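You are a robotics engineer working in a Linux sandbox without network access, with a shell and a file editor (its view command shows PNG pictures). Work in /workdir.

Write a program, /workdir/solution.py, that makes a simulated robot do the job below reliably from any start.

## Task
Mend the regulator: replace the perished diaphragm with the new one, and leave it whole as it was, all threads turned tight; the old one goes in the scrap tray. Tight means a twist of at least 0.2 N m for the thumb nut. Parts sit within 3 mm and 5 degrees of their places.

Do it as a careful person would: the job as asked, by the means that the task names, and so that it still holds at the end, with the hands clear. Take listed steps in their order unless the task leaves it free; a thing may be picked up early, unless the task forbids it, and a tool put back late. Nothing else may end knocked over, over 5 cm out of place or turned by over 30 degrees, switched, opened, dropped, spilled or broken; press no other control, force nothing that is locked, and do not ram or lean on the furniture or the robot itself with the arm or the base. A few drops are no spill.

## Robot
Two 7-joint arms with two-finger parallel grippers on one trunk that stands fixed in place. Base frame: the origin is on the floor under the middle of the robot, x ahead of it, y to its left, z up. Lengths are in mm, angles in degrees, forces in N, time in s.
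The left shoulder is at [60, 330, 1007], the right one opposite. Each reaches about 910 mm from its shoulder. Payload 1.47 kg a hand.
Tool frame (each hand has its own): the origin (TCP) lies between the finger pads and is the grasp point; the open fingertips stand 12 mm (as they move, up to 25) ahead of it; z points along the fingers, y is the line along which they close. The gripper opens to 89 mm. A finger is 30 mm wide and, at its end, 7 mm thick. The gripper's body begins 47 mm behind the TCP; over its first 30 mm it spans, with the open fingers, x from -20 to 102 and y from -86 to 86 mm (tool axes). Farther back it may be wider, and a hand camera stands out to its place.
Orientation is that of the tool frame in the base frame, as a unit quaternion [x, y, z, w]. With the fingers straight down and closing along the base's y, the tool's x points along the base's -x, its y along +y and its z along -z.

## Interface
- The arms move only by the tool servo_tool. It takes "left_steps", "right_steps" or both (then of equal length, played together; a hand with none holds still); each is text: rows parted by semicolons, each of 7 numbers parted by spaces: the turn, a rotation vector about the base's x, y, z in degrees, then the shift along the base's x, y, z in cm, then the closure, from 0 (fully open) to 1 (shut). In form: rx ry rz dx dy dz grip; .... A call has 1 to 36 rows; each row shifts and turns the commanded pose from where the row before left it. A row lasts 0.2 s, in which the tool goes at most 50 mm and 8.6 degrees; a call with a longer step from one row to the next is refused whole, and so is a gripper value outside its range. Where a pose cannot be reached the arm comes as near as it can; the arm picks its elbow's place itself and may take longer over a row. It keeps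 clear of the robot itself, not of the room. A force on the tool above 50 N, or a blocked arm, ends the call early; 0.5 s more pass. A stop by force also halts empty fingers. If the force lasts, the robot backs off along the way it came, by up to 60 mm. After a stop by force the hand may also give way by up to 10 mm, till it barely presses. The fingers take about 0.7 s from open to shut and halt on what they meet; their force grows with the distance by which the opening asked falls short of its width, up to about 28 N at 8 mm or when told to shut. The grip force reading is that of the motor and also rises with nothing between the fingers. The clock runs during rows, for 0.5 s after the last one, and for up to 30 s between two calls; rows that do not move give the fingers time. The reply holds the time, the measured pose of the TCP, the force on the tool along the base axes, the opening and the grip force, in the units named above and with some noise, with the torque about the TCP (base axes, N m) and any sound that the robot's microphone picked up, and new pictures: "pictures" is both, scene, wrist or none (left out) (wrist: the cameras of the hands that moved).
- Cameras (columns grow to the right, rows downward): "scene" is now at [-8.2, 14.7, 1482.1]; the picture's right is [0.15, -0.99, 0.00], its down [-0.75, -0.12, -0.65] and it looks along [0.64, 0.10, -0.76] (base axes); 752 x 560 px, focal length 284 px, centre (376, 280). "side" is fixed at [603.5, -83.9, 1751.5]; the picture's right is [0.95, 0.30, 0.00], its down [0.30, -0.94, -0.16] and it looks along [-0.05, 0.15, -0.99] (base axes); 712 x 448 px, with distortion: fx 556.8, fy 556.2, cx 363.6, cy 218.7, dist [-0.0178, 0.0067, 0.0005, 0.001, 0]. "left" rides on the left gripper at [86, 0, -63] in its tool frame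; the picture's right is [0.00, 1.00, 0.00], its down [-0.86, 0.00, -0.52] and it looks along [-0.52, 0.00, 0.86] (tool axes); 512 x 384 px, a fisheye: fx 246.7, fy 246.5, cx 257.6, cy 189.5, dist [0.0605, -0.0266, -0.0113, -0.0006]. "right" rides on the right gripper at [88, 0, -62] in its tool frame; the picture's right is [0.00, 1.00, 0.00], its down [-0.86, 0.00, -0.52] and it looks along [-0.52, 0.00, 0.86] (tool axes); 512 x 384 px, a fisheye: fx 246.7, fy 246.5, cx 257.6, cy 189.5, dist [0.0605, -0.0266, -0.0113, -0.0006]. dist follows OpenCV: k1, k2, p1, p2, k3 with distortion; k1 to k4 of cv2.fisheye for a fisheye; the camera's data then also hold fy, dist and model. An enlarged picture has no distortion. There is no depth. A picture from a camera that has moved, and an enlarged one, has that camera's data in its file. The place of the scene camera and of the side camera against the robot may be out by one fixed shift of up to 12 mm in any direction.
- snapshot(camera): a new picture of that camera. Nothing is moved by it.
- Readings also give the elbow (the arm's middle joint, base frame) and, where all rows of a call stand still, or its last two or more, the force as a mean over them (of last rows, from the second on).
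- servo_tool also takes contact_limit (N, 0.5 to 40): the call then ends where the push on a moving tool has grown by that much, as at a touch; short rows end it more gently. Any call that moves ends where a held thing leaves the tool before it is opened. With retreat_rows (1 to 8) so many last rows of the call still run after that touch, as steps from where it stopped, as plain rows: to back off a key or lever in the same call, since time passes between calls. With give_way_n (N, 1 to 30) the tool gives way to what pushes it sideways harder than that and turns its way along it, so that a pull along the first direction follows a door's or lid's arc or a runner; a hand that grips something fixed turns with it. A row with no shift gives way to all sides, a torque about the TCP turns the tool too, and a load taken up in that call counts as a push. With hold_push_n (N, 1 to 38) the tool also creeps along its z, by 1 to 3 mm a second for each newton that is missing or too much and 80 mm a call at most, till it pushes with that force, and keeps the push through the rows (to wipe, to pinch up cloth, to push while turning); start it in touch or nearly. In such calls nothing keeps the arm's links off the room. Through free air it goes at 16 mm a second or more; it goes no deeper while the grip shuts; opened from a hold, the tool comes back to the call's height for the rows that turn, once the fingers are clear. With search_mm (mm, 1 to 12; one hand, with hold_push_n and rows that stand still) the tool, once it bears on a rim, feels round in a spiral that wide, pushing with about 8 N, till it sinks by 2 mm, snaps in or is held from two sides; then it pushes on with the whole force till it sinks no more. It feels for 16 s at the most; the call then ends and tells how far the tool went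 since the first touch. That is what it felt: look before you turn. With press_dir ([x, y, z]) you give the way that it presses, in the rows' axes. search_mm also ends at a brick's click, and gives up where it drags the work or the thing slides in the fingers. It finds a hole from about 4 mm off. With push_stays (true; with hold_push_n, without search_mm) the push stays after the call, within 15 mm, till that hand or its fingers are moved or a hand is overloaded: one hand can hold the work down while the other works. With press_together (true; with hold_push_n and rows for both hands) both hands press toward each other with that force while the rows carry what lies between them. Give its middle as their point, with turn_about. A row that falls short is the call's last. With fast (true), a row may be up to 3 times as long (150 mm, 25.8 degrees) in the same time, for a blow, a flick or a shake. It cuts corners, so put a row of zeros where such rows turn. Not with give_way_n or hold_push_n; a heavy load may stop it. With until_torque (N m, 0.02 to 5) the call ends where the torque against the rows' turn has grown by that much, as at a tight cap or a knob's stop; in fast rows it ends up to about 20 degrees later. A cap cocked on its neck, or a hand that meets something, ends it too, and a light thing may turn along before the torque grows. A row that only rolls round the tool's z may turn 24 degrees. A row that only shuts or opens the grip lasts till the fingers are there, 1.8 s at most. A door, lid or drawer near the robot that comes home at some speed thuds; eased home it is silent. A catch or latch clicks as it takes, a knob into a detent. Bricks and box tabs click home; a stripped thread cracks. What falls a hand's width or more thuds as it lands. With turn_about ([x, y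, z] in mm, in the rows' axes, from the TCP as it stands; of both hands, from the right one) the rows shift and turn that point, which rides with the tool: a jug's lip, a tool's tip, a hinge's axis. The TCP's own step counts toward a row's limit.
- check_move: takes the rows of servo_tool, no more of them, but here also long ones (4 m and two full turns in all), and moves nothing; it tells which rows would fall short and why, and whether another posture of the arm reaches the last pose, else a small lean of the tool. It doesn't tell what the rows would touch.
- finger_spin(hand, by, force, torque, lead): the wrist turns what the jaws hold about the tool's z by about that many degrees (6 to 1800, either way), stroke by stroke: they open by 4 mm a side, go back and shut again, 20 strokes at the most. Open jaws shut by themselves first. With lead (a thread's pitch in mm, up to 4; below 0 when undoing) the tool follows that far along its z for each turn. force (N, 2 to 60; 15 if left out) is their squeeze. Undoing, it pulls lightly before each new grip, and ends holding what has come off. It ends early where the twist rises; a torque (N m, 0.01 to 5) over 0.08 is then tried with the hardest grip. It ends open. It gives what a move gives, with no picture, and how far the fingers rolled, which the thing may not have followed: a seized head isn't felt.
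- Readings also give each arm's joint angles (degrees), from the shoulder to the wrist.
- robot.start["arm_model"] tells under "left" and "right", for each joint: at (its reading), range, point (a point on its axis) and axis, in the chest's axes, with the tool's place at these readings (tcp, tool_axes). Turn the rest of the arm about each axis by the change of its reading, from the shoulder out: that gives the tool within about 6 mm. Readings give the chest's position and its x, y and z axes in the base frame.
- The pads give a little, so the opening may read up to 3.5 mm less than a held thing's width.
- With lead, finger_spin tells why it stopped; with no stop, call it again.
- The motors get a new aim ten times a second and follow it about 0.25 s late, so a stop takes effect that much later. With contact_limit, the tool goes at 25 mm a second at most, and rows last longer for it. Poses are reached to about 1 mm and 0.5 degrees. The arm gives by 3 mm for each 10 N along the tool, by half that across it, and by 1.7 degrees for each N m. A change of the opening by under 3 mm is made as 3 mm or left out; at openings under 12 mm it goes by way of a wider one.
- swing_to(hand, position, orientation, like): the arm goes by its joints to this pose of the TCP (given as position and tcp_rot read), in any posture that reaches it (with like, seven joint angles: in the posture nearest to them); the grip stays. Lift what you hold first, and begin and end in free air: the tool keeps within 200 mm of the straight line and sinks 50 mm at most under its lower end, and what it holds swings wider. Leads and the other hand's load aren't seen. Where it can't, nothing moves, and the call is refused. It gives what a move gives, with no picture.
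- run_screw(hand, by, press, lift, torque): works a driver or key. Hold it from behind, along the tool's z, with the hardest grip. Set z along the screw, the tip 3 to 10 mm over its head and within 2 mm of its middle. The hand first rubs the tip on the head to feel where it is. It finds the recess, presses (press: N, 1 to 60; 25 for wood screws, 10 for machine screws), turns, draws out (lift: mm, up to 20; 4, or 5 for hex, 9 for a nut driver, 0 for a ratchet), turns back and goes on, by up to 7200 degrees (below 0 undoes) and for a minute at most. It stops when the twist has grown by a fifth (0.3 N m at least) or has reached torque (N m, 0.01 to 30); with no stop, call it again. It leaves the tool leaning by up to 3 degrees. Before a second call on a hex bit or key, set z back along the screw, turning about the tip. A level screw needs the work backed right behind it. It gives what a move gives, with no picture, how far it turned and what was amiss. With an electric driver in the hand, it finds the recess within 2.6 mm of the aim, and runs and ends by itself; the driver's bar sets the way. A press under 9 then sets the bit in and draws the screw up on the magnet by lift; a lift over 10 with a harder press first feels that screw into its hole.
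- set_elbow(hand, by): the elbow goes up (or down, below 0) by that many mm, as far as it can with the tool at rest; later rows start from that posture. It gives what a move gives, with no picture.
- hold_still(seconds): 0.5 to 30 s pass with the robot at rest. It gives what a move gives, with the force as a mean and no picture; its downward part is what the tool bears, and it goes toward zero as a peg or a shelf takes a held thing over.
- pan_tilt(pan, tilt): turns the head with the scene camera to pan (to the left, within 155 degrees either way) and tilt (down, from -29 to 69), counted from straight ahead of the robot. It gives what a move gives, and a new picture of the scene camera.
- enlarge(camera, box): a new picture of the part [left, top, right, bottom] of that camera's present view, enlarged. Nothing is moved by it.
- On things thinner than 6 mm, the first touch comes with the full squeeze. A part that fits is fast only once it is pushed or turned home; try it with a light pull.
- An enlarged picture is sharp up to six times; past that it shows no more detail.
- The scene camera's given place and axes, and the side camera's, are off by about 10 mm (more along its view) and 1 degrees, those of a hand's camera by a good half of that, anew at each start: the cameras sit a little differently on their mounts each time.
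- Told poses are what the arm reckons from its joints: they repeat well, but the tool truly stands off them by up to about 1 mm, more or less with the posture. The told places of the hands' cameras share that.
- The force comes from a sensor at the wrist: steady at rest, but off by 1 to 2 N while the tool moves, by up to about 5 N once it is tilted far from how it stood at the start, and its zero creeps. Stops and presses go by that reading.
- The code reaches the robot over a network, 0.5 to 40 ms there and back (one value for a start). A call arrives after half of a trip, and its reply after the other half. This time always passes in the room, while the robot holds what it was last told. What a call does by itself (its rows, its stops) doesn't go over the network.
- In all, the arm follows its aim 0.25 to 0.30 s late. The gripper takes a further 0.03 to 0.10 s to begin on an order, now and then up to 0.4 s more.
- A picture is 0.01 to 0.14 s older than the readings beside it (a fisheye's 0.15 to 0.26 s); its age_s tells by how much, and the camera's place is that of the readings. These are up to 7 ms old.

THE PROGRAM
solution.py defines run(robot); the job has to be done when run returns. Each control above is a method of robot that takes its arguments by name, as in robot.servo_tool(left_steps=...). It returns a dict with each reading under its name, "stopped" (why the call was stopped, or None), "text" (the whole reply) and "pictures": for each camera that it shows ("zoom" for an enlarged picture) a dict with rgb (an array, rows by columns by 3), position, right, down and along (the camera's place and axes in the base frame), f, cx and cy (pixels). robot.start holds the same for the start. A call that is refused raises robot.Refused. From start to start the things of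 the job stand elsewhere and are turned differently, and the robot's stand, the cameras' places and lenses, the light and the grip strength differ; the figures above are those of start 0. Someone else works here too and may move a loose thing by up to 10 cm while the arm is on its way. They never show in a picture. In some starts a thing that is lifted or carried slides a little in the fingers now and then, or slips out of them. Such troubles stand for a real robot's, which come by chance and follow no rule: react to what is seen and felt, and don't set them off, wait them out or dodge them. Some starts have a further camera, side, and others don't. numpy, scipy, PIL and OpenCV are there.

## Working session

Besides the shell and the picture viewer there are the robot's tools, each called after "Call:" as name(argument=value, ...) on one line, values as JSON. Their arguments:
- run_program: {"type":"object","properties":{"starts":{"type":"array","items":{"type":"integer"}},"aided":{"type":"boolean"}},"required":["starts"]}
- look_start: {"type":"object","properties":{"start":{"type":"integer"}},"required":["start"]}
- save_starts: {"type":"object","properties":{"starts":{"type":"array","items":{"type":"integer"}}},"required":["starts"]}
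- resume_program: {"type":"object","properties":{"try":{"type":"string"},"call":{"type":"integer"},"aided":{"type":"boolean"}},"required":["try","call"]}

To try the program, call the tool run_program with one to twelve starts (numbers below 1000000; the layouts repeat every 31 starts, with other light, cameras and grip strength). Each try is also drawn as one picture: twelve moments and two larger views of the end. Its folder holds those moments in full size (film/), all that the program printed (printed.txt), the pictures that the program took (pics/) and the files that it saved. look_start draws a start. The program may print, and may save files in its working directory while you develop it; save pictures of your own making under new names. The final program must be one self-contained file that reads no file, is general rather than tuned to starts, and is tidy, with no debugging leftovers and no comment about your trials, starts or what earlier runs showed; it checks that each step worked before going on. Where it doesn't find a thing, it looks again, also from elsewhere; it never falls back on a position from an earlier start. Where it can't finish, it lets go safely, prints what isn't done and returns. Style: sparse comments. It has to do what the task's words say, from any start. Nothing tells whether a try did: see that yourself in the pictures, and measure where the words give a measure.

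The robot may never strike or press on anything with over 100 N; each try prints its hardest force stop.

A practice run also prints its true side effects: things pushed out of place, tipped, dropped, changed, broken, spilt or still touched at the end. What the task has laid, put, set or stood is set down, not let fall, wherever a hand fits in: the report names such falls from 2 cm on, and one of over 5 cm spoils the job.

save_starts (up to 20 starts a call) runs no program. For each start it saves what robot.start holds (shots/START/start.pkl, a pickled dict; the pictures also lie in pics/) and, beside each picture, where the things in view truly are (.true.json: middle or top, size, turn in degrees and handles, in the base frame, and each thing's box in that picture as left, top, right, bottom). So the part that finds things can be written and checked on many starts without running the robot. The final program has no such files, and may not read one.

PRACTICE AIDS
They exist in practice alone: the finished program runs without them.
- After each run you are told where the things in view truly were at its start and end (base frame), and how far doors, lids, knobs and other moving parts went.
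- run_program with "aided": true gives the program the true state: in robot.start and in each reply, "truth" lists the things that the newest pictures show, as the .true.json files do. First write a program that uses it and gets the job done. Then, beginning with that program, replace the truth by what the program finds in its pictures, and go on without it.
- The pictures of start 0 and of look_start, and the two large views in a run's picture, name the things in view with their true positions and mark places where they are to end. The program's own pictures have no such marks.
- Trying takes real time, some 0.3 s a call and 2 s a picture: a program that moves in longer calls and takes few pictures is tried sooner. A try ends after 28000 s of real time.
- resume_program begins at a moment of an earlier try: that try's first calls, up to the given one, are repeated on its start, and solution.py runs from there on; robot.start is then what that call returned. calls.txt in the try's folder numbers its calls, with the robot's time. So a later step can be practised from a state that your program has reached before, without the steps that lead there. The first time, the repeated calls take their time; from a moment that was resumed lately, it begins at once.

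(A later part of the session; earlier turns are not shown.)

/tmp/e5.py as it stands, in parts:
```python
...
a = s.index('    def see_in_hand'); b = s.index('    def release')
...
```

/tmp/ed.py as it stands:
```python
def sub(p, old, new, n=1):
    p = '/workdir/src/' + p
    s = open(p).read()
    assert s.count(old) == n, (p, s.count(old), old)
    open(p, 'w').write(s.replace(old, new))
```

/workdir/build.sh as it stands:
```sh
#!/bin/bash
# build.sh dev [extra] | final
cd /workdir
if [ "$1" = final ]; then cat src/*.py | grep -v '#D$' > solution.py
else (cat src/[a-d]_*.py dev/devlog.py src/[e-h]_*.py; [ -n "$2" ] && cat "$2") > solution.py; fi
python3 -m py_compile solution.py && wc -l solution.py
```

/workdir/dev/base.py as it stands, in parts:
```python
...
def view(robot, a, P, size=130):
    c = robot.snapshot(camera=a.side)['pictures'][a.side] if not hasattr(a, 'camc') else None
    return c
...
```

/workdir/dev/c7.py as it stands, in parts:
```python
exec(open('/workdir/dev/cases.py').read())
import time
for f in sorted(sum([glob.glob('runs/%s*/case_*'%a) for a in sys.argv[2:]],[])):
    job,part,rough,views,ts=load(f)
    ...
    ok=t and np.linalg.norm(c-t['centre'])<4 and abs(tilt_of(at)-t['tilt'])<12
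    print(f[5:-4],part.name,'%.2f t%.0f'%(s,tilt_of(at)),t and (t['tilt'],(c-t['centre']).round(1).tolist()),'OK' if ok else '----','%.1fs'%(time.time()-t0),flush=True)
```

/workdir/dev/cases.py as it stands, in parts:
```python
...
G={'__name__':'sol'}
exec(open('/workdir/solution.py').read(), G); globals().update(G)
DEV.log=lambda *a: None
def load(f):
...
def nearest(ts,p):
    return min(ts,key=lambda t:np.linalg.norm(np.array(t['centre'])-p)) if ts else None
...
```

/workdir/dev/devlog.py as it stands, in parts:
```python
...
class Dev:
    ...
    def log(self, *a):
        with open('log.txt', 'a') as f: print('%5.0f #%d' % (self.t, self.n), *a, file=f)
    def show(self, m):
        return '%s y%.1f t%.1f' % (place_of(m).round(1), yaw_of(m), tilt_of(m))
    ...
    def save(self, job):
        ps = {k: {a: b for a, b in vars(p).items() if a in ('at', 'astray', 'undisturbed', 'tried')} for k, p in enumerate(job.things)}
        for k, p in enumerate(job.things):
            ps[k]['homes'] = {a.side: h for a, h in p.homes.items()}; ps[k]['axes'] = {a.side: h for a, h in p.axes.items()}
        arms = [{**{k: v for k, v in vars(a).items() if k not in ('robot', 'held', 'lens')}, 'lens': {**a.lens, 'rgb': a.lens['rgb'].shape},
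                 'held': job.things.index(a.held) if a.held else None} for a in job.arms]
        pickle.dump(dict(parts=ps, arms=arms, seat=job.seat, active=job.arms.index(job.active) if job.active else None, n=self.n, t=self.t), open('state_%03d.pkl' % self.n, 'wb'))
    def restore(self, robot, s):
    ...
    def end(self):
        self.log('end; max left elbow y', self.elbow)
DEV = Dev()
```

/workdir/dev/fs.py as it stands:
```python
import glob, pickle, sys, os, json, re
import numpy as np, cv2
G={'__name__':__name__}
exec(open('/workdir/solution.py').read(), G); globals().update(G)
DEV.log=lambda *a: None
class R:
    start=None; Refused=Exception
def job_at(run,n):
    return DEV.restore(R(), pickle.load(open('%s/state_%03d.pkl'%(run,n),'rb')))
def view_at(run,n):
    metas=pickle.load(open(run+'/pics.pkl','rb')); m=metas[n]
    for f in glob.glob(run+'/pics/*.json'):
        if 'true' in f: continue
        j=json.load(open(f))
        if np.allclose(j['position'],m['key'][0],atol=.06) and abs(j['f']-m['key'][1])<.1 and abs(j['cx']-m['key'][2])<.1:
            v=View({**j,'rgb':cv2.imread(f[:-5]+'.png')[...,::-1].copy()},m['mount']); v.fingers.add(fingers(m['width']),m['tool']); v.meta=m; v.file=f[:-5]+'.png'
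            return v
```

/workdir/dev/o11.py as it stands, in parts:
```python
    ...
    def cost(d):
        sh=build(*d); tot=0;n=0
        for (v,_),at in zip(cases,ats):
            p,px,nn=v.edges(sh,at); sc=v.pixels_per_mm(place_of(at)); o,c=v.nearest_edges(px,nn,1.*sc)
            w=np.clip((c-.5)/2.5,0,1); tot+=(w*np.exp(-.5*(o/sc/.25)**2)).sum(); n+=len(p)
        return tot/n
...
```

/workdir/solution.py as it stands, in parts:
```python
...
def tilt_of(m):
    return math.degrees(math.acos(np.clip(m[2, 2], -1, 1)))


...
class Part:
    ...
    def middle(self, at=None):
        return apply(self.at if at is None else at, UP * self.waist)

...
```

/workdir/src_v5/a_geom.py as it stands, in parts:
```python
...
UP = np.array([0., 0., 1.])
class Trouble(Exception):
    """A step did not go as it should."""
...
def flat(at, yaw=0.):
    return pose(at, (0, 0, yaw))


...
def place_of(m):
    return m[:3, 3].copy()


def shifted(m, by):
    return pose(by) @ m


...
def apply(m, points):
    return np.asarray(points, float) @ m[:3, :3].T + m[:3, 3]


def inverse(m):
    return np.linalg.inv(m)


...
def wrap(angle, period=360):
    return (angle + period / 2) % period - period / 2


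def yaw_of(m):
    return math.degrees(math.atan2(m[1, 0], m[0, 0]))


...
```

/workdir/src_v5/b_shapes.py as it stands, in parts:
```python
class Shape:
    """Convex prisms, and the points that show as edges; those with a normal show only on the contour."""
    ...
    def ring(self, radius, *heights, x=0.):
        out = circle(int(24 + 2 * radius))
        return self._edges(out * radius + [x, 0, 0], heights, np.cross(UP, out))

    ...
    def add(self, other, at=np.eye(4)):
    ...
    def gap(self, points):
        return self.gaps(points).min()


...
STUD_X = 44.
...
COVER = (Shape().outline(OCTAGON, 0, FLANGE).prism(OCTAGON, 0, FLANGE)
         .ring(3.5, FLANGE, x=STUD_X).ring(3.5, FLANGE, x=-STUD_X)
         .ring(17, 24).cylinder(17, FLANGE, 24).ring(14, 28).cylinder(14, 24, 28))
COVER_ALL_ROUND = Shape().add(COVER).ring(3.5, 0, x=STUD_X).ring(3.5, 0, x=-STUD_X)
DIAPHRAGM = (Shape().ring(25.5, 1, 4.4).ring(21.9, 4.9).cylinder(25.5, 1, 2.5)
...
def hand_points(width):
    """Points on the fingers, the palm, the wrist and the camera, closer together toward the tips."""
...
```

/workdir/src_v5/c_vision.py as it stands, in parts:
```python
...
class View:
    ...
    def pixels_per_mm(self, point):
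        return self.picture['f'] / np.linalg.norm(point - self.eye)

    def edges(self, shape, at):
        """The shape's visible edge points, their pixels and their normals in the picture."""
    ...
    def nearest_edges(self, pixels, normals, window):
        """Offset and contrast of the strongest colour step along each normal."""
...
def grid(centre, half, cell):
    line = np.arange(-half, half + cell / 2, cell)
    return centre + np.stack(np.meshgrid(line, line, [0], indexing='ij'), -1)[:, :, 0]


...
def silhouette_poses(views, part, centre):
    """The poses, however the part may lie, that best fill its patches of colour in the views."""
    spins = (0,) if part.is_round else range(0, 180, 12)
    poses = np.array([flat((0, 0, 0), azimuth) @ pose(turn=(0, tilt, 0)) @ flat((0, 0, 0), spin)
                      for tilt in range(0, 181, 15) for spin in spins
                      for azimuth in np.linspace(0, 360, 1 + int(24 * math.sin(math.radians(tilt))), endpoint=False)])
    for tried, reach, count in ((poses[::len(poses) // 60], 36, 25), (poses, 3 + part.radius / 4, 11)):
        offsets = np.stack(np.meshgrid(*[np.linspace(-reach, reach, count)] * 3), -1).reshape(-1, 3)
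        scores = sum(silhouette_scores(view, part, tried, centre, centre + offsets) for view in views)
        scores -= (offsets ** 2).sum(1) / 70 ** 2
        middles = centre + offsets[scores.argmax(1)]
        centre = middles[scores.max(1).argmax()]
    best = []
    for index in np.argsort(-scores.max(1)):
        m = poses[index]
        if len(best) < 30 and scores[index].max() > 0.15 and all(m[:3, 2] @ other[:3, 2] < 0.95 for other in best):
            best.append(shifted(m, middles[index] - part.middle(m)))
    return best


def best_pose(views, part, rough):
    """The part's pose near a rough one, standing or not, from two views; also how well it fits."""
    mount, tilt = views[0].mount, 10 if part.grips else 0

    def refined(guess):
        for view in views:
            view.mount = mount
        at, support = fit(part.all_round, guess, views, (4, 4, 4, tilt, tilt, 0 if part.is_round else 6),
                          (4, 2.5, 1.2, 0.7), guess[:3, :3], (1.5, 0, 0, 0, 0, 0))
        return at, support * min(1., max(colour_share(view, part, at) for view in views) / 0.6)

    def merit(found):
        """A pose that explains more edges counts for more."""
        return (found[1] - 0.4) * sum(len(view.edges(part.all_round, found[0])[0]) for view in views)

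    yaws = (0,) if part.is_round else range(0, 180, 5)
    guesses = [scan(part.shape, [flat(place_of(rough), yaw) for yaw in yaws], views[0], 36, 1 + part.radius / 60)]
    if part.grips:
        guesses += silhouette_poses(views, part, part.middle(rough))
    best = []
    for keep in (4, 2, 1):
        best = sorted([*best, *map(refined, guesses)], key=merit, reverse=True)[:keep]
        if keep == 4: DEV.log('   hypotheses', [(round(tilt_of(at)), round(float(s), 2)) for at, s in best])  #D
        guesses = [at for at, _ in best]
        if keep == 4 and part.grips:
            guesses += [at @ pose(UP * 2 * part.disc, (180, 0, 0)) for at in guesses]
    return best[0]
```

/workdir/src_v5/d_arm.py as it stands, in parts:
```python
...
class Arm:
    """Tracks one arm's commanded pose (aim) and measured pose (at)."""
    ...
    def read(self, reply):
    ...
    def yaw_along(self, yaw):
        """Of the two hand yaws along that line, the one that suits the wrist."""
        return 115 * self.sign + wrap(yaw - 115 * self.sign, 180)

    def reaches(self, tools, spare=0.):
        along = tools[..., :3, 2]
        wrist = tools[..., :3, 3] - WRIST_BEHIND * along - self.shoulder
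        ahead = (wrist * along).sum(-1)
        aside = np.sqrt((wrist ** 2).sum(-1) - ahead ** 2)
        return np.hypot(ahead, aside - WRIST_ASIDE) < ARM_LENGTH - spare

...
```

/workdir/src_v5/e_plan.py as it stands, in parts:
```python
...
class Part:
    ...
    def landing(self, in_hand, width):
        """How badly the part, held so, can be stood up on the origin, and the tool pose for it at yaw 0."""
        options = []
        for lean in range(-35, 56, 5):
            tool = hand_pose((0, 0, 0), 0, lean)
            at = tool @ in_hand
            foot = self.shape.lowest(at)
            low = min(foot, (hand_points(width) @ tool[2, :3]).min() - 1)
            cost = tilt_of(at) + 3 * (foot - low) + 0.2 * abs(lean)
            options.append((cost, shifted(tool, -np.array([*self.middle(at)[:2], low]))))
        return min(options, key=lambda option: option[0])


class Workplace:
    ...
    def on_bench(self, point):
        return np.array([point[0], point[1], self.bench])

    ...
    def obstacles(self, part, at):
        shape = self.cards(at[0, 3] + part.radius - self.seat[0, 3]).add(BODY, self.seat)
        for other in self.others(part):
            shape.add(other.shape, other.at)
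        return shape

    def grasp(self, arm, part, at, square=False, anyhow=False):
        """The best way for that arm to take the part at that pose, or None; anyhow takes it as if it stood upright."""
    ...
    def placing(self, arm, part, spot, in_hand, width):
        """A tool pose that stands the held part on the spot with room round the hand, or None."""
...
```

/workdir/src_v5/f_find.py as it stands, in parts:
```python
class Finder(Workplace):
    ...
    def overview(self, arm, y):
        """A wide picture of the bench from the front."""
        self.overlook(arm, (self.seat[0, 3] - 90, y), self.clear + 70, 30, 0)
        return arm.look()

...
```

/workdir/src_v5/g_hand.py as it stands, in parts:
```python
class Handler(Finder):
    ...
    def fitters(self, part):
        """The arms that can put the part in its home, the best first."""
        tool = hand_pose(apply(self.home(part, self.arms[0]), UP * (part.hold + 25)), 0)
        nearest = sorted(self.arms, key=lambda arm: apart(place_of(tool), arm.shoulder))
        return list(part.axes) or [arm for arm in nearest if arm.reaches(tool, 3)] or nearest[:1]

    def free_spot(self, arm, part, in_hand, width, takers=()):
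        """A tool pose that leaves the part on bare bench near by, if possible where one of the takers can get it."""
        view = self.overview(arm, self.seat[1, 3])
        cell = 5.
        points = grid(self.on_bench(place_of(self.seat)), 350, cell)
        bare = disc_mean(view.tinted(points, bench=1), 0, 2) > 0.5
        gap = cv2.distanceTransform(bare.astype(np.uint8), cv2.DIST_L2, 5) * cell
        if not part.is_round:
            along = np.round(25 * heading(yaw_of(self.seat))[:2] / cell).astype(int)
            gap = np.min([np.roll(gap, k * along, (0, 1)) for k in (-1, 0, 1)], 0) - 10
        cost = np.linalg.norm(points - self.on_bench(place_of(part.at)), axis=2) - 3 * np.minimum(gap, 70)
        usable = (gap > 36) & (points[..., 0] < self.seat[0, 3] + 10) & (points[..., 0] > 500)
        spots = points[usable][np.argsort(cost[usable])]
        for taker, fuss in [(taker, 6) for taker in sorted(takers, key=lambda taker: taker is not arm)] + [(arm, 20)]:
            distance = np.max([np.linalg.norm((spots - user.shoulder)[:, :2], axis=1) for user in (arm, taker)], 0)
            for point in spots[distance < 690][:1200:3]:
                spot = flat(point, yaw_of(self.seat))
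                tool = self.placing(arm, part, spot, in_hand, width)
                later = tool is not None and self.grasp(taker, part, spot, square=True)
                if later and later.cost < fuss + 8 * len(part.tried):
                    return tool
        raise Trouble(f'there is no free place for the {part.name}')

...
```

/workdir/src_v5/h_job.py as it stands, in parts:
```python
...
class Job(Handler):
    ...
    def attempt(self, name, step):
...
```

```bash
cd /workdir; cat > /tmp/d2.py <<'E'
exec(open('/workdir/dev/fs.py').read())
run='/workdir/runs/032_start68'
job=job_at(run,192); part=job.cover
print(DEV.show(part.at), [a.side for a in job.fitters(part)])
for arm in job.arms:
    g=job.grasp(arm,part,part.at)
    print(arm.side, g and (DEV.tool(g.tool),g.width,g.cost))
    if not g: continue
    ih=inverse(g.tool)@part.at
    c,base=part.landing(ih,g.width); print('landing',c,DEV.tool(base),DEV.show(base@ih))
    for y in (-300,-259,-200,200):
        spot=flat((545,y,job.bench),yaw_of(job.seat))
        yaw=arm.yaw_along(yaw_of(spot)-yaw_of(base@ih))
        tool=flat(place_of(spot),yaw)@base
        print(y,yaw,DEV.tool(tool),arm.reaches(shifted(tool,UP*35),4),job.obstacles(part,spot).gap(apply(tool,hand_points(g.width+12))), [ (lambda l: l and l.cost)(job.grasp(t,part,spot,square=True)) for t in job.arms])
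E
python3 /tmp/d2.py; grep -l "cover.*t1[0-9][0-9]\." runs/*/log.txt | head -20
```

```text
[ 544.1 -258.9  767.2] y-90.6 t180.0 ['left', 'right']
left ('[ 544.2 -250.   770.7] y89 lean 50 roll 0', np.int64(64), np.float64(202.02915499918984))
landing 102.00000000000001 [-12.7  -0.   66.7] y-0 lean -35 roll 0 [-10.    0.   57.5] y-180.0 t95.0
-300 89.68889425656283 [ 544.9 -312.7  805.9] y90 lean -35 roll 0 False 176.54294729150385 [None, np.float64(0.015555287171859078)]
-259 89.68889425656283 [ 544.9 -271.7  805.9] y90 lean -35 roll 0 False 145.30642425364167 [None, np.float64(0.015555287171859078)]
-200 89.68889425656283 [ 544.9 -212.7  805.9] y90 lean -35 roll 0 False 114.81923558891145 [np.float64(0.015555287171859078), np.float64(0.015555287171859078)]
200 89.68889425656283 [544.9 187.3 805.9] y90 lean -35 roll 0 True 52.62895259439553 [np.float64(0.015555287171859078), np.float64(0.015555287171859078)]
right ('[ 544.  -267.8  770.7] y-91 lean 50 roll -0', np.int64(64), np.float64(202.02915499918984))
landing 102.00000000000001 [-12.7   0.   66.7] y-0 lean -35 roll 0 [-10.    0.   57.5] y-0.0 t95.0
-300 -90.31110574343711 [ 545.1 -287.3  805.9] y-90 lean -35 roll 0 True 115.9458726379858 [None, np.float64(0.015555287171859078)]
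-259 -90.31110574343711 [ 545.1 -246.3  805.9] y-90 lean -35 roll 0 True 84.48331136431214 [None, np.float64(0.015555287171859078)]
-200 -90.31110574343711 [ 545.1 -187.3  805.9] y-90 lean -35 roll 0 True 76.09977411040177 [np.float64(0.015555287171859078), np.float64(0.015555287171859078)]
200 -90.31110574343711 [545.1 212.7 805.9] y-90 lean -35 roll 0 False 66.81923558891049 [np.float64(0.015555287171859078), np.float64(0.015555287171859078)]
runs/032_start68/log.txt
```

```bash
cd /workdir; ls dev; for f in dev/p1.py dev/r*.py; do echo "--- $f"; head -40 $f; done 2>/dev/null | head -150; grep -h "TROUBLE.*slipped" runs/*/log.txt | sed 's/.*TROUBLE//' | sort | uniq -c; ls runs | sed 's/_start.*//' | uniq -c | tr '\n' ' '
```

```text
base.py
c1.py
c2.py
c3.py
c4.py
c5.py
c6.py
c7.py
cam.py
cases.py
devlog.py
e1.py
e10.py
e11.py
e12.py
e2.py
e3.py
e4.py
e5.py
e6.py
e7.py
e8.py
e9.py
fix0.npy
fk.py
fs.py
g1.py
h1.py
ih.py
lay.py
lg
m14.pkl
mont.py
mount0.npy
o1.py
o10.py
o11.py
o12.py
o13.py
o2.py
o3.py
o4.py
o5.py
o6.py
o7.py
o8.py
o9.py
off.py
p1.py
p2.py
s1.py
t1.py
tools_sheet.py
--- dev/p1.py
def run(robot):
    robot = DEV.wrap(robot)
    job = Job(robot)
    def show(tag, arm):
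        print(tag, arm.side, place_of(arm.at), arm.joints, DEV.r[arm.side + '_elbow'], 'leant' in DEV.r['text'], DEV.t)
    LIKE = (-10, -36, 10, 127, 6, 89, -151)
    for arm in job.arms:
        print('start', arm.joints, robot.start[arm.side + '_elbow'])
        arm.swing(arm.at, LIKE); show('tuck', arm)
        arm.swing(hand_pose((350, 300 * arm.sign, 1100), 30 * arm.sign), LIKE); show('rest', arm)
    for arm in job.arms:
        for like in (LIKE, (-20, -38, 17, 127, 10, 90, -156), (-30, -40, 23, 127, 14, 91, -160)):
            job.regroup(arm); show('work', arm)
            arm.swing(hand_pose((350, 300 * arm.sign, 1100), 30 * arm.sign), like); show('rest', arm)
--- dev/r*.py
     12  the cover slipped out of the fingers
      5  the new diaphragm slipped out of the fingers
     44  the thumb nut slipped out of the fingers
      1 001       1 003       1 004       1 005       1 006       1 007       1 008       1 009       1 010       1 011       6 012      12 013       4 014       2 015       6 016       1 017       4 018       1 019       4 020       8 021       1 022       1 023      10 024      10 025      10 026       3 028       8 029       6 030       6 031      10 032 
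```

```bash
cd /workdir; cp solution.py /tmp/sol_base.py
cat > dev/c8.py <<'E'
import sys, time
src=open('/workdir/dev/cases.py').read().replace("'/workdir/solution.py'", repr(sys.argv[1]))
exec(src)
cv2.setNumThreads(1)
for f in sorted(sum([glob.glob('runs/%s*/case_*'%a) for a in sys.argv[3:]],[])):
    try: job,part,rough,views,ts=load(f)
    except Exception as e: continue
    if not any(k in part.name for k in sys.argv[2].split(',')): continue
    t0=time.time(); at,s=best_pose(views,part,rough)
    t=nearest(ts,part.middle(at)); c=apply(at,UP*part.height/2)
    ok=t and np.linalg.norm(c-t['centre'])<4 and abs(tilt_of(at)-t['tilt'])<12
    print(f[5:-4],part.name.replace(' ','_'),'%.2f t%.0f'%(s,tilt_of(at)),'OK' if ok else '----','%.1fs'%(time.time()-t0),t and (t['tilt'],(c-t['centre']).round(1).tolist()),flush=True)
E
python3 - <<'E'
exec(open('/tmp/ed.py').read())
sub('b_shapes.py', "COVER_ALL_ROUND = Shape().add(COVER).ring(3.5, 0, x=STUD_X).ring(3.5, 0, x=-STUD_X)", "COVER_ALL_ROUND = Shape().add(COVER).ring(3.5, 0, x=STUD_X).ring(3.5, 0, x=-STUD_X).ring(9, 0)")
sub('c_vision.py', """    best = []
    for index in np.argsort(-scores.max(1)):
        m = poses[index]
        if len(best) < 30 and scores[index].max() > 0.15 and all(m[:3, 2] @ other[:3, 2] < 0.95 for other in best):
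            best.append(shifted(m, middles[index] - part.middle(m)))
    return best
""", """    best, scores = [], scores.max(1)
    for index in np.argsort(-scores - (np.abs(poses[:, 2, 2]) > 0.999)):
        m = poses[index]
        if len(best) < 30 and scores[index] > 0.15 and all(m[:3, 2] @ other[:3, 2] < 0.98 for other in best):
            best.append(shifted(m, middles[index] - part.middle(m)))
    return best
""")
sub('c_vision.py', """        return (found[1] - 0.4) * sum(len(view.edges(part.all_round, found[0])[0]) for view in views)
""", """        at, support = found
        return support + max(support - 0.4, 0) * sum(len(view.edges(part.all_round, at)[0]) for view in views)
""")
sub('c_vision.py', """    for keep in (4, 2, 1):
""", """    for keep in (4, 3, 2, 1):
""")
sub('c_vision.py', """        if keep == 4 and part.grips:
""", """        if keep > 2 and part.grips:
""")
E
./build.sh dev; cp solution.py /tmp/sol_new.py
cat > /tmp/d3.py <<'E'
exec(open('/workdir/dev/cases.py').read())
job,part,rough,views,ts=load('runs/032_start68/case_190.pkl')
at,s=best_pose(views,part,rough); print(DEV.show(at),s)
for r in np.arange(7,11,.25):
    sh=Shape().ring(r,0)
    o=[]
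    for v in views:
        p,px,n=v.edges(sh,at); off,st=v.nearest_edges(px,n,2*v.pixels_per_mm(place_of(at))); o.append((off/v.pixels_per_mm(place_of(at))).mean())
    print(r,np.round(o,2))
job,part,rough,views,ts=load('runs/032_start68/case_165.pkl')
at,s=best_pose(views,part,rough); print(DEV.show(at),s)
E
python3 /tmp/d3.py
```

```text
1552 solution.py
[ 544.  -258.8  766.9] y89.4 t179.7 0.7406015037593985
7.0 [-0.89 -0.44]
7.25 [1.59 0.96]
7.5 [2.07 2.04]
7.75 [1.82 1.8 ]
8.0 [1.57 1.55]
8.25 [1.33 1.3 ]
8.5 [1.08 1.06]
8.75 [0.84 0.81]
9.0 [0.6  0.57]
9.25 [0.36 0.33]
9.5 [0.1  0.08]
9.75 [-0.14 -0.16]
10.0 [-0.38 -0.41]
10.25 [-0.63 -0.66]
10.5 [-0.88 -0.89]
10.75 [-1.12 -1.14]
[655.3  29.8 799.2] y89.4 t0.2 0.6962406015037594
```

```bash
cd /workdir; sed -i 's/\.ring(9, 0)/.ring(9.6, 0)/' src/b_shapes.py; ./build.sh dev; cp solution.py /tmp/sol_new.py
export OMP_NUM_THREADS=1 OPENBLAS_NUM_THREADS=1
(python3 dev/c8.py /tmp/sol_base.py nut,cover,diaphragm 0 > /tmp/base.txt 2>&1 &
python3 dev/c8.py /tmp/sol_new.py nut,cover,diaphragm 0 > /tmp/new.txt 2>&1 ; wait); wc -l /tmp/base.txt /tmp/new.txt
```

```text
1552 solution.py
Still running in the background as job /tmp/bash_jobs.1000/e7d2a1b963c2 (pid 9958).
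```

```bash
cd /workdir; python3 - <<'E'
exec(open('/tmp/ed.py').read())
sub('g_hand.py', '''    def free_spot(self, arm, part, in_hand, width, takers=()):
        """A tool pose that leaves the part on bare bench near by, if possible where one of the takers can get it."""
        view = self.overview(arm, self.seat[1, 3])
        cell = 5.
        points = grid(self.on_bench(place_of(self.seat)), 350, cell)
''', '''    def bare_spots(self, arm, part, y):
        """Places round y with enough bare bench for the part, the nearest and roomiest first."""
        view, cell = self.overview(arm, y), 5.
        points = grid(self.on_bench((self.seat[0, 3], y)), 350, cell)
''')
sub('g_hand.py', '''        usable = (gap > 36) & (points[..., 0] < self.seat[0, 3] + 10) & (points[..., 0] > 500)
        spots = points[usable][np.argsort(cost[usable])]
        for taker, fuss in [(taker, 6) for taker in sorted(takers, key=lambda taker: taker is not arm)] + [(arm, 20)]:
            distance = np.max([np.linalg.norm((spots - user.shoulder)[:, :2], axis=1) for user in (arm, taker)], 0)
            for point in spots[distance < 690][:1200:3]:
                spot = flat(point, yaw_of(self.seat))
                tool = self.placing(arm, part, spot, in_hand, width)
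                later = tool is not None and self.grasp(taker, part, spot, square=True)
                if later and later.cost < fuss + 8 * len(part.tried):
                    return tool
''', '''        usable = (gap > 36) & (points[..., 0] > 500) & (points < place_of(self.seat) + (10, 355, 0)).all(-1)
        return points[usable][np.argsort(cost[usable])]

    def free_spot(self, arm, part, in_hand, width, takers=()):
        """A tool pose that leaves the part on bare bench near by, if possible where one of the takers can get it."""
        wishes = [(taker, 6) for taker in sorted(takers, key=lambda taker: taker is not arm)] + [(arm, 20)]
        for aside in (0, 220):
            spots = self.bare_spots(arm, part, self.seat[1, 3] + aside * arm.sign)
            for taker, fuss in wishes:
                distance = np.max([np.linalg.norm((spots - user.shoulder)[:, :2], axis=1) for user in (arm, taker)], 0)
                for point in spots[distance < 690][:1200:3]:
                    spot = flat(point, yaw_of(self.seat))
                    tool = self.placing(arm, part, spot, in_hand, width)
                    later = tool is not None and self.grasp(taker, part, spot, square=True)
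                    if later and later.cost < fuss + 8 * len(part.tried):
                        return tool
''')
sub('e_plan.py', "for lean in range(-35, 56, 5):", "for lean in range(-55, 56, 5):")
E
cat > dev/p3.py <<'E'
def run(robot):
    robot = DEV.wrap(robot)
    job = Job(robot)
    rng = np.random.default_rng(int(robot.start['left_position'][1] * 10))
    state = {'rows': None}
    real = Arm.follow
    def follow(self, steps, **options):
        if self.held and state['rows'] is not None and not options and self.held is state['part']:
            if state['rows'] < len(steps):
                k = state['rows']; state['rows'] = None
                real(self, steps[:k] + [(g, self.held_width + 25) for g, _ in steps[k:k + 3]])
                part, self.held = self.held, None
                part.at, part.astray = self.at @ self.in_hand, True
                DEV.log('== DROPPED', part.name, DEV.show(part.at))
                raise Trouble('let go on purpose')
            state['rows'] -= len(steps)
        return real(self, steps, **options)
    Arm.follow = follow
    steps = job.steps()
    def do(index, part=None, most=20):
        name, step = steps[index]
        state.update(part=part, rows=int(rng.integers(1, most)) if part else None)
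        DEV.log('==', name); DEV.save(job)
        ok = job.attempt(name, step)
        if not ok: print('FAILED', name)
        return ok
    plan = [(0,), (1,), (2,), (3,)] + [(4, job.cover), (7, job.cover, 24)] * 2 + [(4, job.cover), (5, job.old, 26), (6, job.new, 24), (7, job.cover, 24)]
    for p in plan:
        if not do(*p): break
    job.attempt('stow', job.stow)
    DEV.end()
E
./build.sh dev; python3 /tmp/d2.py; wc -l /tmp/base.txt /tmp/new.txt
```

```text
1557 solution.py
[ 544.1 -258.9  767.2] y-90.6 t180.0 ['left', 'right']
left ('[ 544.2 -250.   770.7] y89 lean 50 roll 0', np.int64(64), np.float64(186.02915499918984))
landing 86.00000000000001 [-15.4  -0.   62.8] y-0 lean -55 roll 0 [-9.7  0.  55.1] y-0.0 t75.0
-300 89.68889425656282 [ 544.9 -315.4  802. ] y90 lean -55 roll 0 False 177.19867757509948 [None, np.float64(0.015555287171859078)]
-259 89.68889425656282 [ 544.9 -274.4  802. ] y90 lean -55 roll 0 False 143.13176144537468 [None, np.float64(0.015555287171859078)]
-200 89.68889425656282 [ 544.9 -215.4  802. ] y90 lean -55 roll 0 False 99.67969466878235 [np.float64(0.015555287171859078), np.float64(0.015555287171859078)]
200 89.68889425656282 [544.9 184.6 802. ] y90 lean -55 roll 0 True -0.4067676461336873 [np.float64(0.015555287171859078), np.float64(0.015555287171859078)]
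right ('[ 544.  -267.8  770.7] y-91 lean 50 roll -0', np.int64(64), np.float64(186.02915499918984))
landing 86.00000000000001 [-15.4   0.   62.8] y-0 lean -55 roll 0 [-9.7  0.  55.1] y-180.0 t75.0
-300 -90.31110574343722 [ 545.1 -284.6  802. ] y-90 lean -55 roll 0 True 37.72566965186087 [None, np.float64(0.015555287171859078)]
-259 -90.31110574343722 [ 545.1 -243.6  802. ] y-90 lean -55 roll 0 True 5.5174742265949135 [None, np.float64(0.015555287171859078)]
-200 -90.31110574343722 [ 545.1 -184.6  802. ] y-90 lean -55 roll 0 True 4.036431551805606 [np.float64(0.015555287171859078), np.float64(0.015555287171859078)]
200 -90.31110574343722 [545.1 215.4 802. ] y-90 lean -55 roll 0 False 26.267914042384632 [np.float64(0.015555287171859078), np.float64(0.015555287171859078)]
  199 /tmp/base.txt
  177 /tmp/new.txt
  376 total
```

```bash
wc -l /tmp/base.txt /tmp/new.txt; cat > /tmp/cmp.py <<'E'
import sys
a={l.split()[0]:l.strip() for l in open(sys.argv[1]) if 'case' in l}; b={l.split()[0]:l.strip() for l in open(sys.argv[2]) if 'case' in l}
ks=[k for k in a if k in b]
print(len(ks), 'ok', sum(' OK ' in a[k] for k in ks), sum(' OK ' in b[k] for k in ks))
thr=lambda l: float(l.split()[2])>=(0.62 if 'nut' in l else 0.45)
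for n,d in (('a',a),('b',b)):
    print(n,'accepted ok',sum(' OK ' in d[k] and thr(d[k]) for k in ks),'accepted wrong',sum(' OK ' not in d[k] and thr(d[k]) for k in ks))
for k in ks:
    if (' OK ' in a[k],thr(a[k]))!=(' OK ' in b[k],thr(b[k])) or (thr(b[k]) and ' OK ' not in b[k]): print(a[k]); print('   ',b[k])
E
python3 /tmp/cmp.py /tmp/base.txt /tmp/new.txt
```

```text
  502 /tmp/base.txt
  443 /tmp/new.txt
  945 total
443 ok 342 342
a accepted ok 330 accepted wrong 12
b accepted ok 333 accepted wrong 9
018_start10/case_134 thumb_nut 0.62 t99 ---- 3.3s (0, [0.8, 30.9, -49.8])
    018_start10/case_134 thumb_nut 0.66 t102 ---- 3.8s (0, [1.0, 31.2, -49.4])
018_start10/case_287 thumb_nut 0.69 t97 ---- 3.8s (0, [0.9, 32.0, -49.9])
    018_start10/case_287 thumb_nut 0.59 t149 ---- 4.0s (0, [2.6, 32.4, -46.4])
018_start10/case_309 thumb_nut 0.64 t170 ---- 3.5s (0, [-0.3, 33.6, -48.2])
    018_start10/case_309 thumb_nut 0.64 t170 ---- 4.0s (0, [-0.3, 33.6, -48.2])
018_start15/case_112 thumb_nut 0.68 t100 ---- 4.2s (0, [-1.4, 24.5, -52.0])
    018_start15/case_112 thumb_nut 0.76 t92 ---- 4.1s (0, [-1.7, 24.0, -51.2])
018_start15/case_211 thumb_nut 0.65 t113 ---- 3.6s (0, [109.5, 28.2, 24.3])
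    018_start15/case_211 thumb_nut 0.59 t168 ---- 3.9s (0, [108.5, 30.2, 26.6])
018_start15/case_224 thumb_nut 0.62 t147 ---- 3.6s (0, [108.5, 24.2, 21.3])
    018_start15/case_224 thumb_nut 0.62 t147 ---- 4.0s (0, [108.5, 24.2, 21.3])
018_start2/case_212 thumb_nut 0.63 t148 ---- 3.9s (0, [104.3, 37.6, 21.6])
    018_start2/case_212 thumb_nut 0.63 t169 ---- 4.3s (0, [105.3, 37.0, 22.7])
018_start2/case_267 thumb_nut 0.64 t162 ---- 3.5s (0, [103.8, 40.4, 24.7])
    018_start2/case_267 thumb_nut 0.64 t162 ---- 4.0s (0, [103.8, 40.4, 24.7])
018_start2/case_280 thumb_nut 0.64 t165 ---- 3.5s (0, [103.6, 37.7, 23.5])
    018_start2/case_280 thumb_nut 0.64 t165 ---- 4.0s (0, [103.6, 37.7, 23.5])
018_start2/case_345 thumb_nut 0.64 t112 ---- 3.6s (0, [104.5, 41.4, 21.8])
    018_start2/case_345 thumb_nut 0.64 t167 ---- 4.1s (0, [105.5, 39.1, 23.1])
018_start2/case_384 thumb_nut 0.64 t109 ---- 3.5s (0, [104.3, 43.0, 22.6])
    018_start2/case_384 thumb_nut 0.60 t167 ---- 4.0s (0, [104.0, 45.5, 25.6])
018_start2/case_435 thumb_nut 0.62 t119 ---- 3.5s (0, [104.0, 37.3, 15.0])
    018_start2/case_435 thumb_nut 0.62 t162 ---- 4.1s (0, [104.2, 38.1, 22.7])
029_start42/case_250 thumb_nut 0.60 t85 OK 4.0s (90, [-1.2, 1.1, -0.3])
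    029_start42/case_250 thumb_nut 0.67 t90 OK 4.7s (90, [-0.6, 0.8, -0.1])
030_start31/case_480 thumb_nut 0.57 t102 OK 3.8s (90, [0.2, 0.7, 1.8])
    030_start31/case_480 thumb_nut 0.91 t90 OK 4.6s (90, [0.4, -0.1, 1.1])
030_start42/case_144 thumb_nut 0.61 t99 OK 3.8s (90, [0.9, -2.1, 0.9])
    030_start42/case_144 thumb_nut 0.85 t89 OK 5.5s (90, [-0.4, -1.5, 0.1])
```

```bash
cd /workdir; sleep 200; python3 /tmp/cmp.py /tmp/base.txt /tmp/new.txt | grep -v "018_" ; sed -n 188,194p runs/032_start68/calls.txt | cut -c1-150; grep -l restore dev/*.py; cat > dev/r1.py <<'E'
def run(robot):
    job = DEV.restore(robot, pickle.load(open('/workdir/runs/032_start68/state_192.pkl', 'rb')))
    job.do(job.steps()[4:])
E
./build.sh dev dev/r1.py
```

```text
490 ok 387 387
a accepted ok 374 accepted wrong 13
b accepted ok 378 accepted wrong 10
029_start42/case_250 thumb_nut 0.60 t85 OK 4.0s (90, [-1.2, 1.1, -0.3])
    029_start42/case_250 thumb_nut 0.67 t90 OK 4.7s (90, [-0.6, 0.8, -0.1])
030_start31/case_480 thumb_nut 0.57 t102 OK 3.8s (90, [0.2, 0.7, 1.8])
    030_start31/case_480 thumb_nut 0.91 t90 OK 4.6s (90, [0.4, -0.1, 1.1])
030_start42/case_144 thumb_nut 0.61 t99 OK 3.8s (90, [0.9, -2.1, 0.9])
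    030_start42/case_144 thumb_nut 0.85 t89 OK 5.5s (90, [-0.4, -1.5, 0.1])
030_start45/case_160 thumb_nut 0.75 t177 ---- 4.2s (146, [2.3, -4.5, -7.1])
    030_start45/case_160 thumb_nut 0.76 t177 ---- 5.0s (146, [2.3, -4.5, -7.1])
030_start63/case_128 thumb_nut 0.60 t84 OK 4.4s (90, [-1.3, 1.3, -0.2])
    030_start63/case_128 thumb_nut 0.67 t87 OK 4.3s (90, [-0.9, 1.2, -0.4])
188 457.0 s enlarge
189 461.2 s servo_tool
190 461.2 s enlarge
191 473.6 s servo_tool
192 473.6 s snapshot
193 475.8 s swing_to
194 481.2 s servo_tool
dev/devlog.py
dev/fs.py
1560 solution.py
```

Call:
resume_program(try="032_start68", call=192, aided=true)

```text
start 68: the program ran to its end; ended at 927 s after 192 calls; force stops 0; side effects: none; picture: runs/033_start68/film.png
truly, at the start (base frame, mm): new diaphragm middle [532.0, 21.0, 751.0], turned -68.0 degrees; regulator cover middle [655.0, 30.0, 814.0], turned -90.0 degrees; thumb nut middle [655.0, 74.0, 816.0], turned -90.0 degrees; thumb nut middle [655.0, -14.0, 816.0], turned -90.0 degrees; scrap top [655.0, 300.0, 744.0], turned -90.0 degrees; scrap tray middle [655.0, 300.0, 754.0], turned -90.0 degrees
truly, at the end (base frame, mm): new diaphragm middle [655.0, 29.0, 806.0], turned -69.0 degrees; regulator cover middle [655.0, 30.0, 814.0], turned 90.0 degrees; thumb nut middle [655.0, 74.0, 816.0], turned -76.0 degrees; thumb nut middle [655.0, -14.0, 816.0], turned -78.0 degrees; perished diaphragm middle [655.0, 299.0, 755.0], turned -96.0 degrees; scrap top [655.0, 300.0, 744.0], turned -90.0 degrees
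```

```bash
cd /workdir; W=170 dev/lg 033_start68 | head -20; ./build.sh dev dev/p3.py
```

```text
    0 #192 == taking off the cover
  480 #196 pick cover right [ 544.  -267.8  770.7] y-91 lean 50 roll -0 64 False 186
  485 #198   see cover [ 543.7 -259.2  766.2] y-90.6 t180.0 1.0 1.0 | err [-2.3 -0.2 -1.8] ty -90.0 tilt 180
  490 #201   gripped 63.9
  501 #205 set down cover [ 659.6 -240.4  802.6] y-90.6 t54.9 w63.9 f[-0.7, 1.6, 2.0] tq[0.03, -0.11, 0.11] True 0.6
  516 #214   examine cover [ 658.6 -240.9  739.3] y89.0 t0.3 0.8 | err [-1.4  0.1 -0.7] ty 90.0 tilt 0
  516 #214 == scrapping the old diaphragm
  516 #214 pick old diaphragm left [654.3  29.7 828.2] y90 lean -0 roll 0 12 True 0
  534 #220   see old diaphragm [654.6  29.9 794.1] y89.7 t0.0 0.92 0.96 | err [-0.4 -0.1 -0.9] ty -90.0 tilt 0
  538 #223   gripped 11.3
  545 #227   see scrap tray [654.8 299.4 738.7] y-0.4 t0.0 0.77 1.0 | err [-0.2 -0.6 -1.3] ty -90.0 tilt 0
  552 #230 set down old diaphragm [654.6 299.2 776.8] y90.2 t0.1 w11.3 f[-0.1, 0.4, 0.1] tq[-0.05, -0.03, 0.0] True -0.4
  555 #233   see old diaphragm [654.8 299.2 742.8] y89.7 t0.0 0.96 0.95 | err [-0.2  0.2 -1.2] ty -96.0 tilt 0
  555 #233 == fitting the new diaphragm
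  555 #233 pick new diaphragm left [531.4  21.4 773.2] y90 lean -0 roll 0 12 True 0
  559 #236   see new diaphragm [531.7  22.2 738.8] y89.7 t0.0 0.95 0.86 | err [-0.3  1.2 -1.2] ty -68.0 tilt 0
  564 #239   gripped 10.8
  568 #242   in hand new diaphragm [ 0.38 -0.28 33.7 ] tilt [-0.  -0.2] yaw 0.0 w10.8 0.83 [-0.2 -0.5  0. ] | err [-0.  -0.1 -1.1] ty -68.0 tilt 1
  573 #245 lower new diaphragm [ 0.2 -0.4 -0.1] [654.6  29.7 827.8] y89.6 t0.2 w10.8 f[-0.3, -0.2, 0.2] tq[0.01, -0.1, 0.0]
  576 #248   see new diaphragm [654.3  28.9 794.1] y89.7 t0.0 0.86 0.86 | err [-0.7 -0.1 -0.9] ty -69.0 tilt 0
1588 solution.py
```

Call:
run_program(starts=[68,63,64,3,5,9], aided=true)

```text
start 68: the program ran to its end; ended at 1000 s after 452 calls; force stops 0; side effects: wr old was dropped, not set down; picture: runs/034_start68/film.png
truly, at the start (base frame, mm): new diaphragm middle [532.0, 21.0, 751.0], turned -68.0 degrees; regulator cover middle [655.0, 30.0, 814.0], turned -90.0 degrees; thumb nut middle [655.0, 74.0, 816.0], turned -90.0 degrees; thumb nut middle [655.0, -14.0, 816.0], turned -90.0 degrees; scrap top [655.0, 300.0, 744.0], turned -90.0 degrees; scrap tray middle [655.0, 300.0, 754.0], turned -90.0 degrees
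truly, at the end (base frame, mm): new diaphragm middle [532.0, 21.0, 751.0], turned -68.0 degrees; regulator cover middle [558.0, 193.0, 754.0], turned -94.0 degrees; thumb nut middle [545.0, 105.0, 748.0], turned -51.0 degrees; thumb nut middle [555.0, -111.0, 748.0], turned -53.0 degrees; perished diaphragm middle [666.0, 319.0, 755.0], turned -106.0 degrees; scrap top [655.0, 300.0, 744.0], turned -90.0 degrees
While taking off the cover: let go on purpose.
While fitting the cover: the cover is no longer where it was.
While fitting the cover: let go on purpose.
While taking off the cover: let go on purpose.
While fitting the cover: let go on purpose.
NOTE t=626 heard: thud
While taking off the cover: let go on purpose.
While scrapping the old diaphragm: let go on purpose.
While scrapping the old diaphragm: the old diaphragm is not between the fingers.
While scrapping the old diaphragm: the old diaphragm is not between the fingers.
While scrapping the old diaphragm: the old diaphragm is not between the fingers.
While scrapping the old diaphragm: the old diaphragm is not between the fingers.
While scrapping the old diaphragm: the old diaphragm is not between the fingers.
While scrapping the old diaphragm: the old diaphragm is not between the fingers.
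While scrapping the old diaphragm: the old diaphragm is not between the fingers.
While scrapping the old diaphragm: the old diaphragm is not between the fingers.
FAILED scrapping the old diaphragm

start 63: the program ran to its end; ended at 1239 s after 622 calls; force stops 0; side effects: wr cover on the floor; picture: runs/034_start63/film.png
truly, at the start (base frame, mm): new diaphragm middle [617.0, -86.0, 751.0], turned -117.0 degrees; regulator cover middle [705.0, 80.0, 814.0], turned -90.0 degrees; thumb nut middle [705.0, 124.0, 816.0], turned -90.0 degrees; thumb nut middle [705.0, 36.0, 816.0], turned -90.0 degrees; scrap top [705.0, 350.0, 744.0], turned -90.0 degrees; scrap tray middle [705.0, 350.0, 754.0], turned -90.0 degrees
truly, at the end (base frame, mm): new diaphragm middle [617.0, -86.0, 751.0], turned -117.0 degrees; regulator cover middle [179.0, -536.0, 14.0], turned -168.0 degrees; thumb nut middle [602.0, 120.0, 748.0], turned -36.0 degrees; thumb nut middle [601.0, 35.0, 748.0], turned -68.0 degrees; perished diaphragm middle [705.0, 80.0, 806.0], turned -90.0 degrees; scrap top [705.0, 350.0, 744.0], turned -90.0 degrees
While taking off the cover: let go on purpose.
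While fitting the cover: let go on purpose.
While fitting the cover: the cover slipped out of the fingers.
While fitting the cover: the cover is no longer where it was.
While taking off the cover: let go on purpose.
While fitting the cover: let go on purpose.
NOTE t=847 heard: thud
While taking off the cover: let go on purpose.
While taking off the cover: the cover was not found.
While taking off the cover: the cover was not found.
While taking off the cover: the cover was not found.
While taking off the cover: the cover was not found.
While taking off the cover: the cover was not found.
While taking off the cover: the cover was not found.
While taking off the cover: the cover was not found.
While taking off the cover: the cover was not found.
FAILED taking off the cover

start 64: the program ran to its end; ended at 832 s after 397 calls; force stops 0; side effects: none; picture: runs/034_start64/film.png
truly, at the start (base frame, mm): new diaphragm middle [744.0, -109.0, 751.0], turned -40.0 degrees; regulator cover middle [655.0, -120.0, 814.0], turned -90.0 degrees; thumb nut middle [655.0, -76.0, 816.0], turned -90.0 degrees; thumb nut middle [655.0, -164.0, 816.0], turned -90.0 degrees; scrap top [655.0, 150.0, 744.0], turned -90.0 degrees; scrap tray middle [655.0, 150.0, 754.0], turned -90.0 degrees; milk bar leaflet middle [896.0, -335.0, 873.0], turned 90.0 degrees
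truly, at the end (base frame, mm): new diaphragm middle [656.0, -120.0, 806.0], turned -113.0 degrees; regulator cover middle [656.0, -120.0, 814.0], turned -90.0 degrees; thumb nut middle [551.0, -75.0, 748.0], turned -36.0 degrees; thumb nut middle [561.0, -260.0, 748.0], turned -52.0 degrees; perished diaphragm middle [656.0, 149.0, 755.0], turned -90.0 degrees; scrap top [655.0, 150.0, 744.0], turned -90.0 degrees
While taking off the cover: let go on purpose.
While fitting the cover: let go on purpose.
While taking off the cover: let go on purpose.
While fitting the cover: let go on purpose.
While taking off the cover: let go on purpose.
While scrapping the old diaphragm: let go on purpose.
While fitting the new diaphragm: let go on purpose.
While fitting the cover: let go on purpose.

start 3: the program ran to its end; ended at 1241 s after 561 calls; force stops 0; side effects: wr old was dropped, not set down; picture: runs/034_start3/film.png
truly, at the start (base frame, mm): new diaphragm middle [626.0, -127.0, 751.0], turned 99.0 degrees; regulator cover middle [655.0, 30.0, 814.0], turned -90.0 degrees; thumb nut middle [655.0, 74.0, 816.0], turned -90.0 degrees; thumb nut middle [655.0, -14.0, 816.0], turned -90.0 degrees; scrap top [655.0, 300.0, 744.0], turned -90.0 degrees
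truly, at the end (base frame, mm): new diaphragm middle [626.0, -127.0, 751.0], turned 99.0 degrees; regulator cover middle [551.0, -58.0, 754.0], turned -91.0 degrees; thumb nut middle [583.0, 109.0, 748.0], turned -167.0 degrees; thumb nut middle [550.0, 36.0, 748.0], turned 143.0 degrees; perished diaphragm middle [664.0, 290.0, 755.0], turned -104.0 degrees; scrap top [655.0, 300.0, 744.0], turned -90.0 degrees
NOTE t=233 heard: thud | stopped in row 9 (left hand): the held thing left the tool; the commanded pose is now 
While taking off the first nut: the thumb nut slipped out of the fingers.
While taking off the first nut: the thumb nut slipped out of the fingers.
While taking off the second nut: the thumb nut slipped out of the fingers.
While taking off the cover: let go on purpose.
While fitting the cover: let go on purpose.
While taking off the cover: let go on purpose.
While fitting the cover: the cover slipped out of the fingers.
While fitting the cover: let go on purpose.
While taking off the cover: let go on purpose.
While scrapping the old diaphragm: let go on purpose.
While scrapping the old diaphragm: the old diaphragm is not between the fingers.
While scrapping the old diaphragm: the old diaphragm is not between the fingers.
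While scrapping the old diaphragm: the old diaphragm is not between the fingers.
While scrapping the old diaphragm: the old diaphragm is not between the fingers.
While scrapping the old diaphragm: the old diaphragm is not between the fingers.
While scrapping the old diaphragm: the old diaphragm is not between the fingers.
While scrapping the old diaphragm: the old diaphragm is not between the fingers.
While scrapping the old diaphragm: the old diaphragm is not between the fingers.
FAILED scrapping the old diaphragm

start 5: the program ran to its end; ended at 1066 s after 485 calls; force stops 0; side effects: wr old was dropped, not set down; picture: runs/034_start5/film.png
truly, at the start (base frame, mm): new diaphragm middle [593.0, -282.0, 751.0], turned -88.0 degrees; regulator cover middle [655.0, -70.0, 814.0], turned -90.0 degrees; thumb nut middle [655.0, -26.0, 816.0], turned -90.0 degrees; thumb nut middle [655.0, -114.0, 816.0], turned -90.0 degrees; scrap top [655.0, 200.0, 744.0], turned -90.0 degrees; scrap tray middle [655.0, 200.0, 754.0], turned -90.0 degrees
truly, at the end (base frame, mm): new diaphragm middle [593.0, -281.0, 751.0], turned -89.0 degrees; regulator cover middle [549.0, 58.0, 754.0], turned 90.0 degrees; thumb nut middle [550.0, -30.0, 748.0], turned -36.0 degrees; thumb nut middle [549.0, -116.0, 748.0], turned -68.0 degrees; perished diaphragm middle [666.0, 182.0, 756.0], turned 131.0 degrees; scrap top [655.0, 200.0, 744.0], turned -90.0 degrees
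While taking off the cover: let go on purpose.
While fitting the cover: let go on purpose.
While fitting the cover: the cover has shifted between the fingers.
While taking off the cover: let go on purpose.
While fitting the cover: let go on purpose.
While taking off the cover: let go on purpose.
NOTE t=715 heard: thud
While scrapping the old diaphragm: let go on purpose.
While scrapping the old diaphragm: the old diaphragm is not between the fingers.
While scrapping the old diaphragm: the old diaphragm is not between the fingers.
While scrapping the old diaphragm: the old diaphragm is not between the fingers.
While scrapping the old diaphragm: the old diaphragm is not between the fingers.
While scrapping the old diaphragm: the old diaphragm is not between the fingers.
While scrapping the old diaphragm: the old diaphragm is not between the fingers.
While scrapping the old diaphragm: the old diaphragm is not between the fingers.
While scrapping the old diaphragm: the old diaphragm is not between the fingers.
FAILED scrapping the old diaphragm

start 9: the program ran to its end; ended at 835 s after 399 calls; force stops 0; side effects: none; picture: runs/034_start9/film.png
truly, at the start (base frame, mm): new diaphragm middle [641.0, -302.0, 751.0], turned 60.0 degrees; regulator cover middle [655.0, -120.0, 814.0], turned -90.0 degrees; thumb nut middle [655.0, -76.0, 816.0], turned -90.0 degrees; thumb nut middle [655.0, -164.0, 816.0], turned -90.0 degrees; scrap top [655.0, 150.0, 744.0], turned -90.0 degrees
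truly, at the end (base frame, mm): new diaphragm middle [655.0, -120.0, 806.0], turned 62.0 degrees; regulator cover middle [655.0, -120.0, 814.0], turned -90.0 degrees; thumb nut middle [550.0, -75.0, 748.0], turned -37.0 degrees; thumb nut middle [549.0, -149.0, 748.0], turned -82.0 degrees; perished diaphragm middle [656.0, 150.0, 755.0], turned -88.0 degrees; scrap top [655.0, 150.0, 744.0], turned -90.0 degrees
While taking off the cover: let go on purpose.
While fitting the cover: let go on purpose.
While taking off the cover: let go on purpose.
NOTE t=559 heard: thud
While fitting the cover: let go on purpose.
While taking off the cover: let go on purpose.
While scrapping the old diaphragm: let go on purpose.
While fitting the new diaphragm: let go on purpose.
While fitting the cover: let go on purpose.
```

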